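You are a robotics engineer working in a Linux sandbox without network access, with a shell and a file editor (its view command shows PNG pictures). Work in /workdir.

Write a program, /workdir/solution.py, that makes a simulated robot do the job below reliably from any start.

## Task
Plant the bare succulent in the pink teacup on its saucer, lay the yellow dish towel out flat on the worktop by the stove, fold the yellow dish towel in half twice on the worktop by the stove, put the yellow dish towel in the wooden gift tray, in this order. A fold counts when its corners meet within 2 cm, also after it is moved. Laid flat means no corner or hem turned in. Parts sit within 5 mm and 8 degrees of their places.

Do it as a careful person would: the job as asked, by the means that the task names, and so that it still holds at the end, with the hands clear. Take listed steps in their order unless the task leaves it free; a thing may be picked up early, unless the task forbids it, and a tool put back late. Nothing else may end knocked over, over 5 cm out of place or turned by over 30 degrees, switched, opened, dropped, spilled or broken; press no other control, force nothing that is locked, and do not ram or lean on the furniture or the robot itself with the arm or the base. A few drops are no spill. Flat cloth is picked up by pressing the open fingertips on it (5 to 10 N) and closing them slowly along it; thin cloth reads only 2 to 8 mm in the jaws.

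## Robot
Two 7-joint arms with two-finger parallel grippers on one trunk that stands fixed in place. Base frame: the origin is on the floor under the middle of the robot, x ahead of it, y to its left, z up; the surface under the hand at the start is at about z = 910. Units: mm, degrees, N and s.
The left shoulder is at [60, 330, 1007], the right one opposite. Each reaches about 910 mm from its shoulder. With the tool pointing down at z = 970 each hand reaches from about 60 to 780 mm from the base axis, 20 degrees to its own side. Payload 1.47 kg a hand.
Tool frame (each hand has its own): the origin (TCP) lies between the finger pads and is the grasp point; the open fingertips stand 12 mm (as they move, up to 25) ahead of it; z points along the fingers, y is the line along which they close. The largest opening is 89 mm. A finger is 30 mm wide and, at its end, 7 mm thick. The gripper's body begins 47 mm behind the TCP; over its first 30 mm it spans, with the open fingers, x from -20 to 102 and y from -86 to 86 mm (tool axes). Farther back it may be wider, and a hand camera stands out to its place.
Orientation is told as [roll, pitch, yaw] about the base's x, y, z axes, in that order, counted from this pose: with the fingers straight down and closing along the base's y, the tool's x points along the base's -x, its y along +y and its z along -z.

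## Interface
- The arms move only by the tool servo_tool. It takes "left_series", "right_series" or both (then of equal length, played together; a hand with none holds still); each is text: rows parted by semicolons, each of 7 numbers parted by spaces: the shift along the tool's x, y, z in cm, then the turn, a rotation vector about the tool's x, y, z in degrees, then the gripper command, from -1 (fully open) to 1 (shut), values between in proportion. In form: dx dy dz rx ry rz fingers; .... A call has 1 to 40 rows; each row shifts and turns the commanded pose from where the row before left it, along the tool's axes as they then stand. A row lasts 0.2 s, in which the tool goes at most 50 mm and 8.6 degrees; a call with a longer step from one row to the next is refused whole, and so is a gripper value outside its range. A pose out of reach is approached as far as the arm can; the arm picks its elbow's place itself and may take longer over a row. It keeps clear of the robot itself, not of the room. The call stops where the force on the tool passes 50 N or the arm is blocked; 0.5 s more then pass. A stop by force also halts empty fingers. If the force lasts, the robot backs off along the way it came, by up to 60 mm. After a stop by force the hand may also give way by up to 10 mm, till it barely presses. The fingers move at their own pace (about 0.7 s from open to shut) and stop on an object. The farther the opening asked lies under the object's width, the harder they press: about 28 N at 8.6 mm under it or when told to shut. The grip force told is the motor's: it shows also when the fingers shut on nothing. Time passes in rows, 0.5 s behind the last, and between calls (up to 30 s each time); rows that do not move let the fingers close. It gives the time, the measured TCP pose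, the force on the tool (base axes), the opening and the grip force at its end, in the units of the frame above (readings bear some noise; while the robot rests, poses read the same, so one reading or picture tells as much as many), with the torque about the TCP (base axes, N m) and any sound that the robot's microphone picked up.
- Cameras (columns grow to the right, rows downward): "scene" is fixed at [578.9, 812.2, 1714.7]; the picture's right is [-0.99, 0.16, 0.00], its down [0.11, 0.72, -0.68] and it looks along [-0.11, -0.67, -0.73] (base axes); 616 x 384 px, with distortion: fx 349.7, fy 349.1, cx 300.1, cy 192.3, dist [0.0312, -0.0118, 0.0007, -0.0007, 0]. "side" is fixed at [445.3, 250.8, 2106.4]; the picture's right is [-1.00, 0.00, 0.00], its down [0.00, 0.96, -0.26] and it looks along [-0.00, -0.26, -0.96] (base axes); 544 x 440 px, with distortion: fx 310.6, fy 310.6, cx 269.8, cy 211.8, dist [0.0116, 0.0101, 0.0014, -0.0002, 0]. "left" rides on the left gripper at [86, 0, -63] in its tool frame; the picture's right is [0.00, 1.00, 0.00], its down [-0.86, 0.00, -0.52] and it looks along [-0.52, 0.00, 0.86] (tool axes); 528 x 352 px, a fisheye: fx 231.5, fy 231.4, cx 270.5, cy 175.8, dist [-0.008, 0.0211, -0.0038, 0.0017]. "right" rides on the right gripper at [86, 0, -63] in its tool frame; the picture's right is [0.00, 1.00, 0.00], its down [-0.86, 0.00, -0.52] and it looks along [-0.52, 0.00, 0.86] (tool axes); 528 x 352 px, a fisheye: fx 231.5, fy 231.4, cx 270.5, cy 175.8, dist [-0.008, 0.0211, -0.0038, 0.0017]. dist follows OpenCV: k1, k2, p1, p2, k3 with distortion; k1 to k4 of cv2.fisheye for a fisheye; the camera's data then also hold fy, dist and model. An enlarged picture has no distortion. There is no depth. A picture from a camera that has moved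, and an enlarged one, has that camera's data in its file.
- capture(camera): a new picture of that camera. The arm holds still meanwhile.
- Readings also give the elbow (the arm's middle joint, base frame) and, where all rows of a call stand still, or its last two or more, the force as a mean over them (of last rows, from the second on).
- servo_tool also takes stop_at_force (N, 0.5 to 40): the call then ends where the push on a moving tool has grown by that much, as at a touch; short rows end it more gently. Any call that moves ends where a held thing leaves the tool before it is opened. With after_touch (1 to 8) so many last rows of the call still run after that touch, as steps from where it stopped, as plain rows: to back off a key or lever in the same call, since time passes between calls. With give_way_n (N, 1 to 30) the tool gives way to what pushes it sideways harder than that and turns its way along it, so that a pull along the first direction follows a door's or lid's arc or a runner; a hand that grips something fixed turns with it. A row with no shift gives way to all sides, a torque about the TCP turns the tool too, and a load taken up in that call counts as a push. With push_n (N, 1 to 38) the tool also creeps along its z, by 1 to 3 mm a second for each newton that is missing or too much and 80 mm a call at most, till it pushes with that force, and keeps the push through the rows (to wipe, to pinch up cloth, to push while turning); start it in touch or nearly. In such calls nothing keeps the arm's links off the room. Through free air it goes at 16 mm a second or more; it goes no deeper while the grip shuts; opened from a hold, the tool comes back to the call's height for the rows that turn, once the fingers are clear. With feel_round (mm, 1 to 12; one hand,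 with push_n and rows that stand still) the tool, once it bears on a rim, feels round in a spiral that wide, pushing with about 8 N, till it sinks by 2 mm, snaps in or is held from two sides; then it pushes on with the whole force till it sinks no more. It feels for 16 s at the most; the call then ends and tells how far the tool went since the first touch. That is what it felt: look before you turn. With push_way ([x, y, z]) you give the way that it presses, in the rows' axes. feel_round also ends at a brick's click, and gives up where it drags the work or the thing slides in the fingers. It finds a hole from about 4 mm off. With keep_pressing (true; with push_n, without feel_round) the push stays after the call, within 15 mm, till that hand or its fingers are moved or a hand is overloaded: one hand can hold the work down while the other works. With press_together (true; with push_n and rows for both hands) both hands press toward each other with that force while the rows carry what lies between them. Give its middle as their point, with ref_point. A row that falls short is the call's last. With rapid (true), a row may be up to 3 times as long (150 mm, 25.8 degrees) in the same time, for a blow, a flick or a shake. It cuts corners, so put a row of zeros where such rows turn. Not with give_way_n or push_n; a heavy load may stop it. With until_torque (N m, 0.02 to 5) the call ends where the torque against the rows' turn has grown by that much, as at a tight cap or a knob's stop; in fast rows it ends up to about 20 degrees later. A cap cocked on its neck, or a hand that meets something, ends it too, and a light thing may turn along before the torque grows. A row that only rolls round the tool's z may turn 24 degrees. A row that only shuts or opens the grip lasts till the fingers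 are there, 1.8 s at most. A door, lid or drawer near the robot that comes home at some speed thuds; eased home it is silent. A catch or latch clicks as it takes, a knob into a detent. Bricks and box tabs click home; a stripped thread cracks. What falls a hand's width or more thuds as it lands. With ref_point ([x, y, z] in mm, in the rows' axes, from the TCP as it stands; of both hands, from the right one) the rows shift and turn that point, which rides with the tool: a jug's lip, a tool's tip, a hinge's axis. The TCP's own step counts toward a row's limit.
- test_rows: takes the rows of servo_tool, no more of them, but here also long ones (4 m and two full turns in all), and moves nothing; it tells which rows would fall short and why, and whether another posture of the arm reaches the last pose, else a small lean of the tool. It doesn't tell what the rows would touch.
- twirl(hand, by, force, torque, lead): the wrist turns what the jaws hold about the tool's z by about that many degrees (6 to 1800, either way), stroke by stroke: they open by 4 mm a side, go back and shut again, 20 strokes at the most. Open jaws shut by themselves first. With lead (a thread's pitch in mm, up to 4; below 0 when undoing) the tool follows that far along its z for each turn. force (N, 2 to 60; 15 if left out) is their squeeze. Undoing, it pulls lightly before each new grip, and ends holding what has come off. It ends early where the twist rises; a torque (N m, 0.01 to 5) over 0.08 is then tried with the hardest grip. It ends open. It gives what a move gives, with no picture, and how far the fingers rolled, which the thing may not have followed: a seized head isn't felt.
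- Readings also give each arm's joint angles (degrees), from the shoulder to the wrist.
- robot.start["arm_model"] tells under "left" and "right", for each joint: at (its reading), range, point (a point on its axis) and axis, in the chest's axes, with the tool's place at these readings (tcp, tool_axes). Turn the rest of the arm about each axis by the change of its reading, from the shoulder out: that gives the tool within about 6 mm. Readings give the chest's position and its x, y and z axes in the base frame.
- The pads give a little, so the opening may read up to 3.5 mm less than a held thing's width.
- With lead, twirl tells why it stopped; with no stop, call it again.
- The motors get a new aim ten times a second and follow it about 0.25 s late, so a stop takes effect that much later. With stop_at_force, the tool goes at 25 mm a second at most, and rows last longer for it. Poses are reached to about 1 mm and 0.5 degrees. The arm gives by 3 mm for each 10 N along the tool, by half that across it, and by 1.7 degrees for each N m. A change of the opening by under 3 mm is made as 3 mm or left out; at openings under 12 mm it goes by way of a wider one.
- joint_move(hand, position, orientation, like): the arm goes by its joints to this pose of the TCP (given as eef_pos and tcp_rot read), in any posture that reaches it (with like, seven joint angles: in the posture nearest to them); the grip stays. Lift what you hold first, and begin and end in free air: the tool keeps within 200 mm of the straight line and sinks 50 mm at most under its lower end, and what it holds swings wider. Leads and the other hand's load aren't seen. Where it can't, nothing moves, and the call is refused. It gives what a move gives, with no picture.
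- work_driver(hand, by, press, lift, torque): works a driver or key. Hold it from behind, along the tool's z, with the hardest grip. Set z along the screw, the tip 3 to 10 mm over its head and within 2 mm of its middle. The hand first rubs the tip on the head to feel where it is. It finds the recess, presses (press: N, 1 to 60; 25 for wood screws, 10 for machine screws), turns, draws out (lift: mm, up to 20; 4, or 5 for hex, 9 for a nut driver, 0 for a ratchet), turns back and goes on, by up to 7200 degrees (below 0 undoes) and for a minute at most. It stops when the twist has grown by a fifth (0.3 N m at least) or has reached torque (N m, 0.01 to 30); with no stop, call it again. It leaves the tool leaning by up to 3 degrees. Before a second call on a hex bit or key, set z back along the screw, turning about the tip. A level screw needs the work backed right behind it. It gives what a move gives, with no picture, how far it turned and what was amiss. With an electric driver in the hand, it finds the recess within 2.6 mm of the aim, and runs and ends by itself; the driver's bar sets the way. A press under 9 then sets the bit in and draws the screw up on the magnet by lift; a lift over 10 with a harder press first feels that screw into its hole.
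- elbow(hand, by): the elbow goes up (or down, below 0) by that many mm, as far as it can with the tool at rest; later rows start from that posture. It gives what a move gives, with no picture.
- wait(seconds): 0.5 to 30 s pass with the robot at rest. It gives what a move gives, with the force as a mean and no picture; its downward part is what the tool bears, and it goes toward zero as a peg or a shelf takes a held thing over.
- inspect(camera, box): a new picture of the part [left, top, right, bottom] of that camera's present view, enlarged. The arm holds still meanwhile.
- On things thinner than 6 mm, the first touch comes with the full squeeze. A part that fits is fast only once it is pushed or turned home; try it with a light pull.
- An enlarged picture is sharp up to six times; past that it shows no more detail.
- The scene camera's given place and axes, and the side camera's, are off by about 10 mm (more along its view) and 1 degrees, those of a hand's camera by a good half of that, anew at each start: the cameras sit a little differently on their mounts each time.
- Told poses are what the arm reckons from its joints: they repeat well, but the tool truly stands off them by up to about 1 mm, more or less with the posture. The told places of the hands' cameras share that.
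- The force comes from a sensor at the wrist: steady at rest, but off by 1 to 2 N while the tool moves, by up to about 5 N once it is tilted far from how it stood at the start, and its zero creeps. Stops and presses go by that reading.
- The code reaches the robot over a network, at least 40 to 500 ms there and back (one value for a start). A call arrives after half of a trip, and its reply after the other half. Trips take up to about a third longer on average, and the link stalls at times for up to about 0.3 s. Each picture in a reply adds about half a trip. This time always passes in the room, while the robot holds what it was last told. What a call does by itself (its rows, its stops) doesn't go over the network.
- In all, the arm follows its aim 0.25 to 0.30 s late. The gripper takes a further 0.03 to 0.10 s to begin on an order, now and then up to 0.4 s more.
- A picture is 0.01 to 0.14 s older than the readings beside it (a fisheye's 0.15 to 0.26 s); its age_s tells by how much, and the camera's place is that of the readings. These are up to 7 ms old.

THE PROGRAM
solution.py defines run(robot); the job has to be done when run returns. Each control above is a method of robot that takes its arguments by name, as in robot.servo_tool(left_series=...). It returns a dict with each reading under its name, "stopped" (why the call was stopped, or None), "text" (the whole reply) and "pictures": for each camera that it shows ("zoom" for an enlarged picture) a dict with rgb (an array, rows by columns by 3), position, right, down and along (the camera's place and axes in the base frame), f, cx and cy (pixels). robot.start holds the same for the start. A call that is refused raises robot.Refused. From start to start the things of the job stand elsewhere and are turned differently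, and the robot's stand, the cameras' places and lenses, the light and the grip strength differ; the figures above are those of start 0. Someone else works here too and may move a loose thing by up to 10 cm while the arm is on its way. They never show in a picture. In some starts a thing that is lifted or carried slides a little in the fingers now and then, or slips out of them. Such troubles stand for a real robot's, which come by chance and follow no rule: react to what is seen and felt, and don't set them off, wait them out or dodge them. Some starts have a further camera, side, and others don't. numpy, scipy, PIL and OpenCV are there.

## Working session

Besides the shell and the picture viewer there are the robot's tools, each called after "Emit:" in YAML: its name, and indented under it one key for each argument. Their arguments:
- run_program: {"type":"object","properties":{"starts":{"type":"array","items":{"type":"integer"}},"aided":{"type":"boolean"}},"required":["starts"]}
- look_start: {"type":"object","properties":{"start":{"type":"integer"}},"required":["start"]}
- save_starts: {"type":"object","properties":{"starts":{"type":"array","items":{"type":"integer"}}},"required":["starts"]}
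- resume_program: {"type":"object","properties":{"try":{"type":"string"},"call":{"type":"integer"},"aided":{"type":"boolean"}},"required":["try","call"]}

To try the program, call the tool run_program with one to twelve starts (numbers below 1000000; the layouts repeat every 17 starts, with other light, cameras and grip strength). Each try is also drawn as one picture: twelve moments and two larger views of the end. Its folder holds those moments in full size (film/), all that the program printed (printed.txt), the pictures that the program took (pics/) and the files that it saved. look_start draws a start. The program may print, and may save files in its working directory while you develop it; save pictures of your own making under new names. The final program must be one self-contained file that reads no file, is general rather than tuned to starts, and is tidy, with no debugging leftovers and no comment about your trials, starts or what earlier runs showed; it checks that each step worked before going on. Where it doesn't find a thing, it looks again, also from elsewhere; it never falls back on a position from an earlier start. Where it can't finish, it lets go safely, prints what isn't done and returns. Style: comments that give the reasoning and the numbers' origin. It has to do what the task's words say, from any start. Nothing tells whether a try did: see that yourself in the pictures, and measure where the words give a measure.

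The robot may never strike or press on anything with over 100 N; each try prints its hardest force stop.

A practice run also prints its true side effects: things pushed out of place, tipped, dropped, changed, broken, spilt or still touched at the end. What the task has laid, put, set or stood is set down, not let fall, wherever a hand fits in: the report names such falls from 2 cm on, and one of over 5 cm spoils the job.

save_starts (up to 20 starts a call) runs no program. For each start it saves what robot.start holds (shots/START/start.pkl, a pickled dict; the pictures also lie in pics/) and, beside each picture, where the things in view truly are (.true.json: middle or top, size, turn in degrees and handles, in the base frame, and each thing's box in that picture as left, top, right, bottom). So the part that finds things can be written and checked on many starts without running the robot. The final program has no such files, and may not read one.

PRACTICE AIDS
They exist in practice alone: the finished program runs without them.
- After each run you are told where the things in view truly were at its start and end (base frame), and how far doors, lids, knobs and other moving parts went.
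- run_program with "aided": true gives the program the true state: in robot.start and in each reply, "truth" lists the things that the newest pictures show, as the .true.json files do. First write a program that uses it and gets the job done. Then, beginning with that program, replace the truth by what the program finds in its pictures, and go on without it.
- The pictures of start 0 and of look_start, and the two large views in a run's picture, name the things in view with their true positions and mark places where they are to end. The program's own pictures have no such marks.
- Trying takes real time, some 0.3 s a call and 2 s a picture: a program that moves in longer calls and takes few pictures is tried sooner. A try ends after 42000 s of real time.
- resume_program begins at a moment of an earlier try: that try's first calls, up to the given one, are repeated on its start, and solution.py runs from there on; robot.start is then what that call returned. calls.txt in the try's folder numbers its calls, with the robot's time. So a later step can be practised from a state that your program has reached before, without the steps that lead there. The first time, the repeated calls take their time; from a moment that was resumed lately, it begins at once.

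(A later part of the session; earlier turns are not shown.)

View /workdir/v/flat.png

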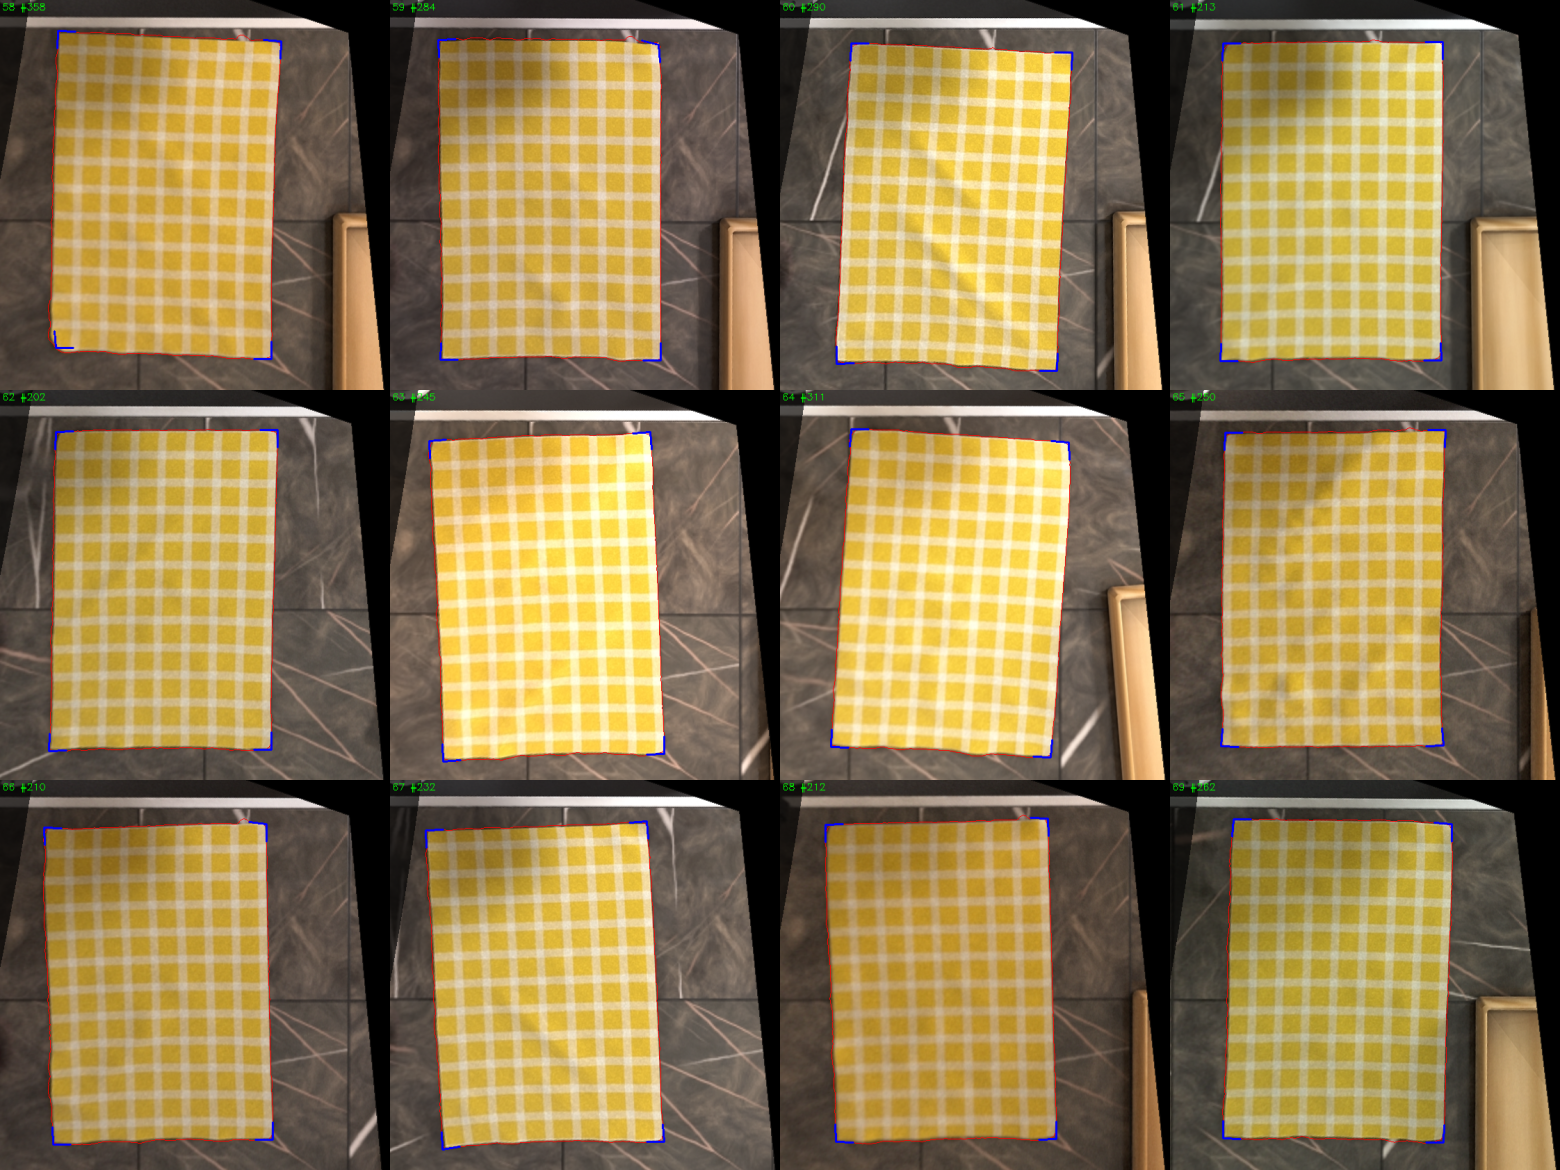

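View /workdir/v/m.png

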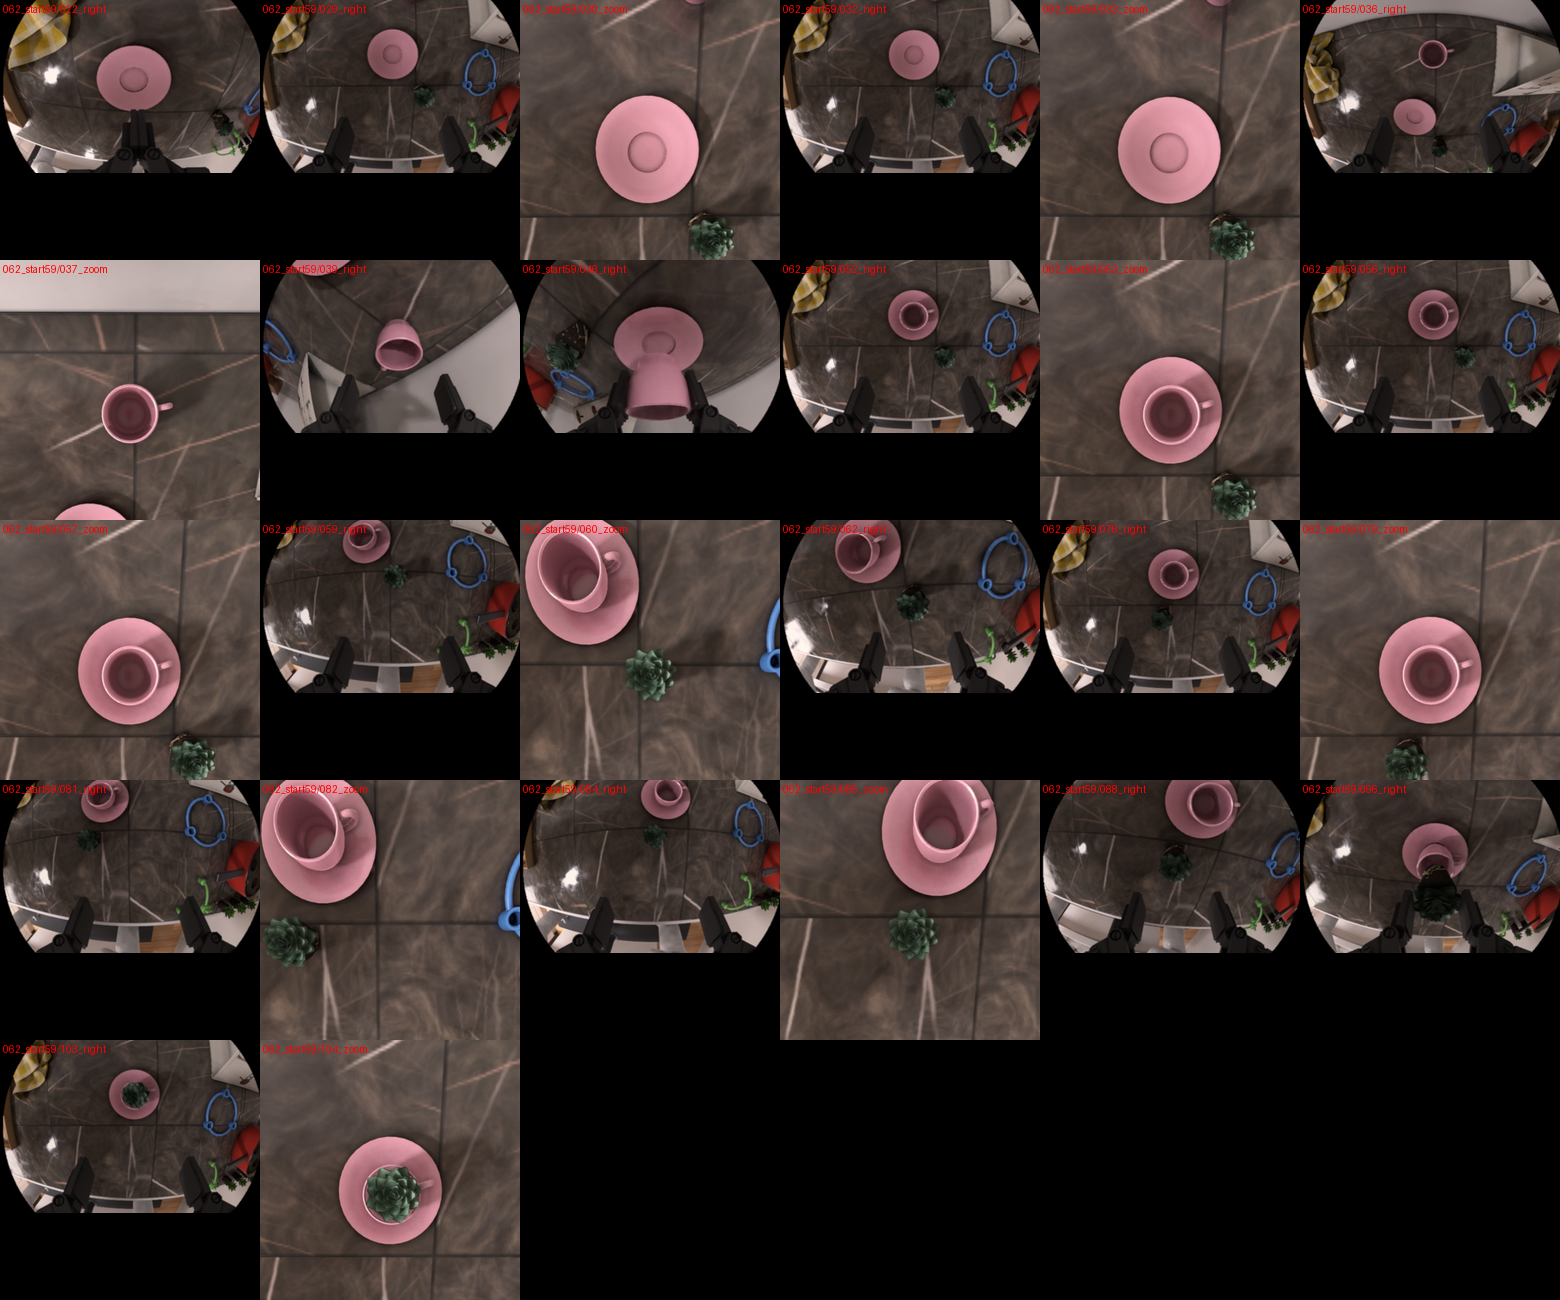

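```bash
cd /workdir && cmp solution.py bak/solution062.py && echo same && wc -l solution.py && grep -nE "open\(|pickle|truth|imwrite|\.save\(|np\.load" solution.py | head -20
```

```text
same
1740 solution.py
1082:    def turn_open(self, by):
1252:            self.turn_open(90 if left and (self.patch.crosswise or not right) else -90)
```

Emit:
run_program:
  starts: [70,71,72,73,74]

```text
start 70: the program ran to its end; ended at 545 s after 297 calls; force stops 0; side effects: none; picture: runs/063_start70/film.png
truly, at the start (base frame, mm): small pink saucer middle [418.0, -210.0, 919.0], turned -13.0 degrees; pink teacup middle [634.0, -30.0, 936.0], turned 103.0 degrees; bare succulent middle [731.0, -265.0, 945.0], turned 56.0 degrees; yellow dish towel middle [704.0, 117.0, 937.0], its own corners [[592.0, 218.0, 916.0], [687.0, 194.0, 911.0], [765.0, 19.0, 911.0], [649.0, 173.0, 952.0]], 19% lying open; worktop by the stove top [510.0, 100.0, 910.0], turned -90.0 degrees; tray top [492.0, 490.0, 917.0], turned -96.0 degrees; old red saucepan middle [402.0, -575.0, 962.0], turned -90.0 degrees; beaded cane middle [462.0, -795.0, 1060.0], turned -90.0 degrees; sweet pea seedling middle [257.0, -570.0, 951.0], turned -90.0 degrees; sweet pea seedling middle [257.0, -642.0, 951.0], turned -90.0 degrees; green trellis dome middle [308.0, -450.0, 948.0], turned -90.0 degrees; beaded cane middle [462.0, -845.0, 1060.0], turned -90.0 degrees; sweet pea seedling middle [257.0, -714.0, 951.0], turned -90.0 degrees; blue trellis hoop middle [526.0, -450.0, 918.0], turned -90.0 degrees; yellow ball finial middle [252.0, -782.0, 929.0], turned -90.0 degrees; beaded cane middle [462.0, -895.0, 1060.0], turned -90.0 degrees
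truly, at the end (base frame, mm): small pink saucer middle [562.0, -285.0, 919.0], turned -26.0 degrees; pink teacup middle [561.0, -275.0, 941.0], turned 84.0 degrees; bare succulent middle [561.0, -286.0, 962.0], turned 56.0 degrees; yellow dish towel middle [495.0, 485.0, 920.0], its own corners [[377.0, 423.0, 925.0], [377.0, 428.0, 920.0], [377.0, 427.0, 918.0], [378.0, 430.0, 925.0]], 27% lying open; worktop by the stove top [510.0, 100.0, 910.0], turned -90.0 degrees; tray top [491.0, 490.0, 917.0], turned -96.0 degrees; green trellis dome middle [308.0, -450.0, 948.0], turned -90.0 degrees; sweet pea seedling middle [257.0, -570.0, 951.0], turned -90.0 degrees; sweet pea seedling middle [257.0, -642.0, 951.0], turned -90.0 degrees; wooden gift tray middle [491.0, 490.0, 930.0], turned -96.0 degrees; old red saucepan middle [402.0, -575.0, 962.0], turned -90.0 degrees; blue trellis hoop middle [526.0, -450.0, 918.0], turned -90.0 degrees; sweet pea seedling middle [257.0, -714.0, 951.0], turned -90.0 degrees
The job is done.

start 71: the program ran to its end; ended at 605 s after 347 calls; force stops 0; side effects: none; picture: runs/063_start71/film.png
truly, at the start (base frame, mm): small pink saucer middle [609.0, -307.0, 919.0], turned -119.0 degrees; pink teacup middle [682.0, -174.0, 936.0], turned 177.0 degrees; bare succulent middle [657.0, -434.0, 945.0], turned 106.0 degrees; yellow dish towel middle [588.0, -21.0, 935.0], its own corners [[465.0, 30.0, 925.0], [568.0, 74.0, 912.0], [693.0, -127.0, 911.0], [529.0, 4.0, 932.0]], 20% lying open; worktop by the stove top [510.0, 0.0, 910.0], turned -90.0 degrees; tray top [496.0, 391.0, 917.0], turned -96.0 degrees; green trellis dome middle [308.0, -550.0, 948.0], turned -90.0 degrees; blue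 trellis hoop middle [526.0, -550.0, 918.0], turned -90.0 degrees
truly, at the end (base frame, mm): small pink saucer middle [612.0, -308.0, 919.0], turned -119.0 degrees; pink teacup middle [603.0, -304.0, 941.0], turned 162.0 degrees; bare succulent middle [610.0, -309.0, 962.0], turned 104.0 degrees; yellow dish towel middle [492.0, 387.0, 920.0], its own corners [[381.0, 316.0, 921.0], [380.0, 319.0, 919.0], [378.0, 319.0, 918.0], [380.0, 322.0, 926.0]], 27% lying open; worktop by the stove top [510.0, 0.0, 910.0], turned -90.0 degrees; tray top [494.0, 391.0, 917.0], turned -95.0 degrees; green trellis dome middle [308.0, -550.0, 948.0], turned -90.0 degrees; wooden gift tray middle [494.0, 391.0, 930.0], turned -95.0 degrees; sweet pea seedling middle [257.0, -670.0, 951.0], turned -90.0 degrees; blue trellis hoop middle [526.0, -550.0, 918.0], turned -90.0 degrees; sweet pea seedling middle [257.0, -742.0, 951.0], turned -90.0 degrees; old red saucepan middle [402.0, -675.0, 962.0], turned -90.0 degrees
Trying again: the open jaws did not get down round the succulent
Trying again: what the hand carried slipped out
The job is done.

start 72: the program ran to its end; ended at 756 s after 358 calls; force stops 0; side effects: none; picture: runs/063_start72/film.png
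truly, at the start (base frame, mm): small pink saucer middle [536.0, -353.0, 919.0], turned -81.0 degrees; pink teacup middle [663.0, -267.0, 936.0], turned -63.0 degrees; bare succulent middle [684.0, -448.0, 945.0], turned -152.0 degrees; yellow dish towel middle [559.0, -6.0, 933.0], its own corners [[477.0, 102.0, 922.0], [572.0, 69.0, 923.0], [613.0, -117.0, 911.0], [497.0, 37.0, 946.0]], 19% lying open; worktop by the stove top [510.0, 0.0, 910.0], turned -90.0 degrees; tray top [535.0, 471.0, 917.0], turned -83.0 degrees; sweet pea seedling middle [257.0, -670.0, 951.0], turned -90.0 degrees; green trellis dome middle [308.0, -550.0, 948.0], turned -90.0 degrees; old red saucepan middle [402.0, -675.0, 962.0], turned -90.0 degrees; sweet pea seedling middle [257.0, -742.0, 951.0], turned -90.0 degrees; sweet pea seedling middle [257.0, -814.0, 951.0], turned -90.0 degrees; beaded cane middle [462.0, -895.0, 1060.0], turned -90.0 degrees; blue trellis hoop middle [526.0, -550.0, 918.0], turned -90.0 degrees; beaded cane middle [462.0, -945.0, 1060.0], turned -90.0 degrees; yellow ball finial middle [252.0, -882.0, 929.0], turned -90.0 degrees; beaded cane middle [462.0, -995.0, 1060.0], turned -90.0 degrees
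truly, at the end (base frame, mm): small pink saucer middle [536.0, -353.0, 919.0], turned -81.0 degrees; pink teacup middle [537.0, -362.0, 941.0], turned -73.0 degrees; bare succulent middle [534.0, -352.0, 962.0], turned -145.0 degrees; yellow dish towel middle [538.0, 468.0, 920.0], its own corners [[435.0, 388.0, 927.0], [435.0, 389.0, 918.0], [435.0, 381.0, 920.0], [452.0, 402.0, 921.0]], 27% lying open; worktop by the stove top [510.0, 0.0, 910.0], turned -90.0 degrees; tray top [534.0, 470.0, 917.0], turned -83.0 degrees; green trellis dome middle [308.0, -550.0, 948.0], turned -90.0 degrees; sweet pea seedling middle [257.0, -670.0, 951.0], turned -90.0 degrees; wooden gift tray middle [534.0, 470.0, 930.0], turned -83.0 degrees; blue trellis hoop middle [526.0, -550.0, 918.0], turned -90.0 degrees; sweet pea seedling middle [257.0, -742.0, 951.0], turned -90.0 degrees; old red saucepan middle [402.0, -675.0, 962.0], turned -90.0 degrees
Trying again: the open jaws did not get down round the succulent
The job is done.

start 73: the program ran to its end; ended at 717 s after 326 calls; force stops 0; side effects: none; picture: runs/063_start73/film.png
truly, at the start (base frame, mm): small pink saucer middle [478.0, -195.0, 919.0], turned -143.0 degrees; pink teacup middle [673.0, -339.0, 936.0], turned -73.0 degrees; bare succulent middle [443.0, -350.0, 945.0], turned 53.0 degrees; yellow dish towel middle [697.0, 7.0, 936.0], its own corners [[591.0, 98.0, 918.0], [681.0, 80.0, 913.0], [789.0, -67.0, 911.0], [615.0, 38.0, 945.0]], 17% lying open; worktop by the stove top [510.0, 0.0, 910.0], turned -90.0 degrees; tray top [524.0, 472.0, 917.0], turned -102.0 degrees
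truly, at the end (base frame, mm): small pink saucer middle [560.0, -290.0, 919.0], turned -157.0 degrees; pink teacup middle [564.0, -298.0, 941.0], turned -68.0 degrees; bare succulent middle [559.0, -289.0, 962.0], turned 61.0 degrees; yellow dish towel middle [521.0, 476.0, 920.0], its own corners [[399.0, 425.0, 918.0], [406.0, 421.0, 922.0], [404.0, 416.0, 920.0], [403.0, 420.0, 919.0]], 27% lying open; worktop by the stove top [510.0, 0.0, 910.0], turned -90.0 degrees; tray top [524.0, 471.0, 917.0], turned -102.0 degrees; green trellis dome middle [308.0, -550.0, 948.0], turned -90.0 degrees; sweet pea seedling middle [257.0, -670.0, 951.0], turned -90.0 degrees; wooden gift tray middle [524.0, 471.0, 930.0], turned -102.0 degrees; blue trellis hoop middle [526.0, -550.0, 918.0], turned -90.0 degrees; sweet pea seedling middle [257.0, -742.0, 951.0], turned -90.0 degrees; old red saucepan middle [402.0, -675.0, 962.0], turned -90.0 degrees
The job is done.

start 74: the program ran to its end; ended at 638 s after 356 calls; force stops 0; side effects: none; picture: runs/063_start74/film.png
truly, at the start (base frame, mm): small pink saucer middle [573.0, -280.0, 919.0], turned -95.0 degrees; pink teacup middle [707.0, -235.0, 936.0], turned 177.0 degrees; bare succulent middle [765.0, -419.0, 945.0], turned -141.0 degrees; yellow dish towel middle [598.0, -93.0, 933.0], its own corners [[492.0, 3.0, 922.0], [610.0, -12.0, 911.0], [667.0, -211.0, 911.0], [542.0, -77.0, 965.0]], 23% lying open; worktop by the stove top [510.0, -100.0, 910.0], turned -90.0 degrees; tray top [552.0, 306.0, 917.0], turned -117.0 degrees; green trellis dome middle [308.0, -650.0, 948.0], turned -90.0 degrees; sweet pea seedling middle [257.0, -770.0, 951.0], turned -90.0 degrees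; sweet pea seedling middle [257.0, -842.0, 951.0], turned -90.0 degrees; old red saucepan middle [402.0, -775.0, 962.0], turned -90.0 degrees; blue trellis hoop middle [526.0, -650.0, 918.0], turned -90.0 degrees; sweet pea seedling middle [257.0, -914.0, 951.0], turned -90.0 degrees; wooden gift tray middle [552.0, 306.0, 930.0], turned -117.0 degrees; beaded cane middle [462.0, -995.0, 1060.0], turned -90.0 degrees; yellow ball finial middle [252.0, -982.0, 929.0], turned -90.0 degrees
truly, at the end (base frame, mm): small pink saucer middle [573.0, -280.0, 919.0], turned -95.0 degrees; pink teacup middle [564.0, -280.0, 941.0], turned 174.0 degrees; bare succulent middle [572.0, -281.0, 962.0], turned -129.0 degrees; yellow dish towel middle [554.0, 309.0, 921.0], its own corners [[422.0, 290.0, 926.0], [425.0, 297.0, 920.0], [423.0, 296.0, 918.0], [425.0, 296.0, 931.0]], 27% lying open; worktop by the stove top [510.0, -100.0, 910.0], turned -90.0 degrees; tray top [556.0, 309.0, 917.0], turned -117.0 degrees; green trellis dome middle [308.0, -650.0, 948.0], turned -90.0 degrees; wooden gift tray middle [556.0, 309.0, 930.0], turned -117.0 degrees
Trying again: the succulent has been moved
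Trying again: the succulent has been moved
Trying again: the towel slipped out
The job is done.
```

```bash
cd /workdir && cmp solution.py bak/solution062.py && echo same; python3 - <<'E'
import numpy as np, itertools
C={70:[[377,423,925],[377,428,920],[377,427,918],[378,430,925]],
71:[[381,316,921],[380,319,919],[378,319,918],[380,322,926]],
72:[[435,388,927],[435,389,918],[435,381,920],[452,402,921]],
73:[[399,425,918],[406,421,922],[404,416,920],[403,420,919]],
74:[[422,290,926],[425,297,920],[423,296,918],[425,296,931]]}
for k,c in C.items():
    c=np.array(c,float); print(k, round(max(np.linalg.norm(a-b) for a,b in itertools.combinations(c,2)),1))
E
ls runs/063_start72 runs/063_start72/film; ls runs/063_start72/pics | grep png | tr '\n' ' '; cat runs/063_start72/printed.txt; wc -l src/*; cat flat.py
```

```text
same
70 8.1
71 8.8
72 27.0
73 10.5
74 13.2
runs/063_start72:
calls.txt
film
film.png
pics
printed.txt
solution.py

runs/063_start72/film:
00_0s.png
01_29s.png
02_66s.png
03_91s.png
04_119s.png
05_173s.png
06_223s.png
07_333s.png
08_412s.png
09_511s.png
10_705s.png
11_756s.png
000_left.png 000_right.png 000_scene.png 000_side.png 004_left.png 005_right.png 009_left.png 010_right.png 014_left.png 015_right.png 019_right.png 020_zoom.png 023_right.png 024_zoom.png 026_right.png 027_zoom.png 030_right.png 036_right.png 043_right.png 044_zoom.png 046_right.png 047_zoom.png 050_right.png 051_zoom.png 053_right.png 060_right.png 061_zoom.png 063_right.png 064_zoom.png 067_right.png 077_right.png 083_right.png 085_zoom.png 089_left.png 091_left.png 093_left.png 102_left.png 110_left.png 113_left.png 114_zoom.png 117_left.png 118_zoom.png 121_left.png 122_zoom.png 130_right.png 134_right.png 135_zoom.png 141_right.png 142_zoom.png 144_right.png 145_zoom.png 157_left.png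 163_left.png 164_zoom.png 169_left.png 170_zoom.png 182_right.png 183_zoom.png 189_right.png 190_zoom.png 192_right.png 193_zoom.png 200_left.png 201_zoom.png 218_left.png 219_zoom.png 221_left.png 222_zoom.png 232_left.png 233_zoom.png 241_left.png 242_zoom.png 243_right.png 244_zoom.png 259_left.png 260_zoom.png 270_left.png 271_zoom.png 274_left.png 275_zoom.png 278_right.png 279_zoom.png 288_left.png 289_zoom.png 290_right.png 291_zoom.png 301_left.png 302_zoom.png 303_right.png 304_zoom.png 309_left.png 310_zoom.png 318_left.png 319_zoom.png 326_left.png 327_zoom.png 328_right.png 329_zoom.png 337_left.png 338_zoom.png 339_right.png 340_zoom.png 345_left.png 346_zoom.png 354_left.png 355_zoom.png 363_left.png 371_left.png 373_left.png 374_zoom.png 375_right.png 376_zoom.png 390_left.png 391_zoom.png 393_left.png 400_left.png 404_right.png 405_zoom.png Trying again: the open jaws did not get down round the succulent
The job is done.
   268 src/a_motion.py
   124 src/b_view.py
    84 src/c_eyes.py
     8 src/cal3.py
     2 src/cal49.py
     2 src/cal6.py
   140 src/d_cloth.py
    23 src/e1.py
    34 src/e10.py
    15 src/e11.py
    78 src/e12.py
    22 src/e13.py
    11 src/e14.py
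    15 src/e15.py
    15 src/e16.py
    42 src/e17.py
    19 src/e18.py
     2 src/e19.py
    14 src/e2.py
    17 src/e20.py
    14 src/e21.py
    21 src/e22.py
    18 src/e23.py
    53 src/e24.py
    29 src/e25.py
    13 src/e26.py
    22 src/e27.py
    22 src/e28.py
    10 src/e29.py
    15 src/e3.py
    28 src/e30.py
    23 src/e31.py
     9 src/e32.py
    35 src/e33.py
    11 src/e34.py
     6 src/e35.py
    16 src/e36.py
    12 src/e37.py
    13 src/e38.py
    16 src/e4.py
    19 src/e5.py
    15 src/e6.py
    43 src/e7.py
    17 src/e8.py
    15 src/e9.py
   103 src/e_things.py
   290 src/f_towel.py
   308 src/g_fold.py
   276 src/h_plant.py
    60 src/i_tray.py
    87 src/j_main.py
     4 src/p1.py
    45 src/x_debug.py
    19 src/x_exp.py
    50 src/xlib.py
    48 src/y_dev.py
   128 src/z_hooks.py
  2848 total
# shows, per try, the overviews that show the towel fully open last, and once and twice folded
from lib import *
from multiprocessing import Pool
import sys
def one(d):
    e,V,T=load_survey(d); e.cast=pickle.load(open(d+'/svy.pkl','rb'))[1]
    last={}
    for f in sorted(glob.glob(d+'/pics/*_zoom.png')):
        n=int(os.path.basename(f)[:3]); p=load_pic(f)
        if not os.path.exists(f'{d}/pics/{n-1:03d}_left.png') or p['position'][2]<1340: continue
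        v=View('left',p,e.mount['left']); a=v.axes@np.r_[(np.array(v.rgb.shape[1::-1])/2-v.middle)/v.focal,1]; c=v.eye[:2]+a[:2]*(910-v.eye[2])/a[2]
        cl=Cloth(e,v,Sheet.around(c,280,1.0))
        if cl.area>0.9*LONG*SHORT:
            P=Patch(cl); last=(draw(cl,v,f'{d[-2:]} #{n}'),np.sort(P.sides),P.flaw)
    return d[-2:],last
if __name__=='__main__':
    R=Pool(8).map(one,sorted(glob.glob(f'runs/{sys.argv[1]}_*')))
    for s,l in R: print(s,l[1].round(),round(l[2],1))
    tile([l[0] for s,l in R],4,390)
```

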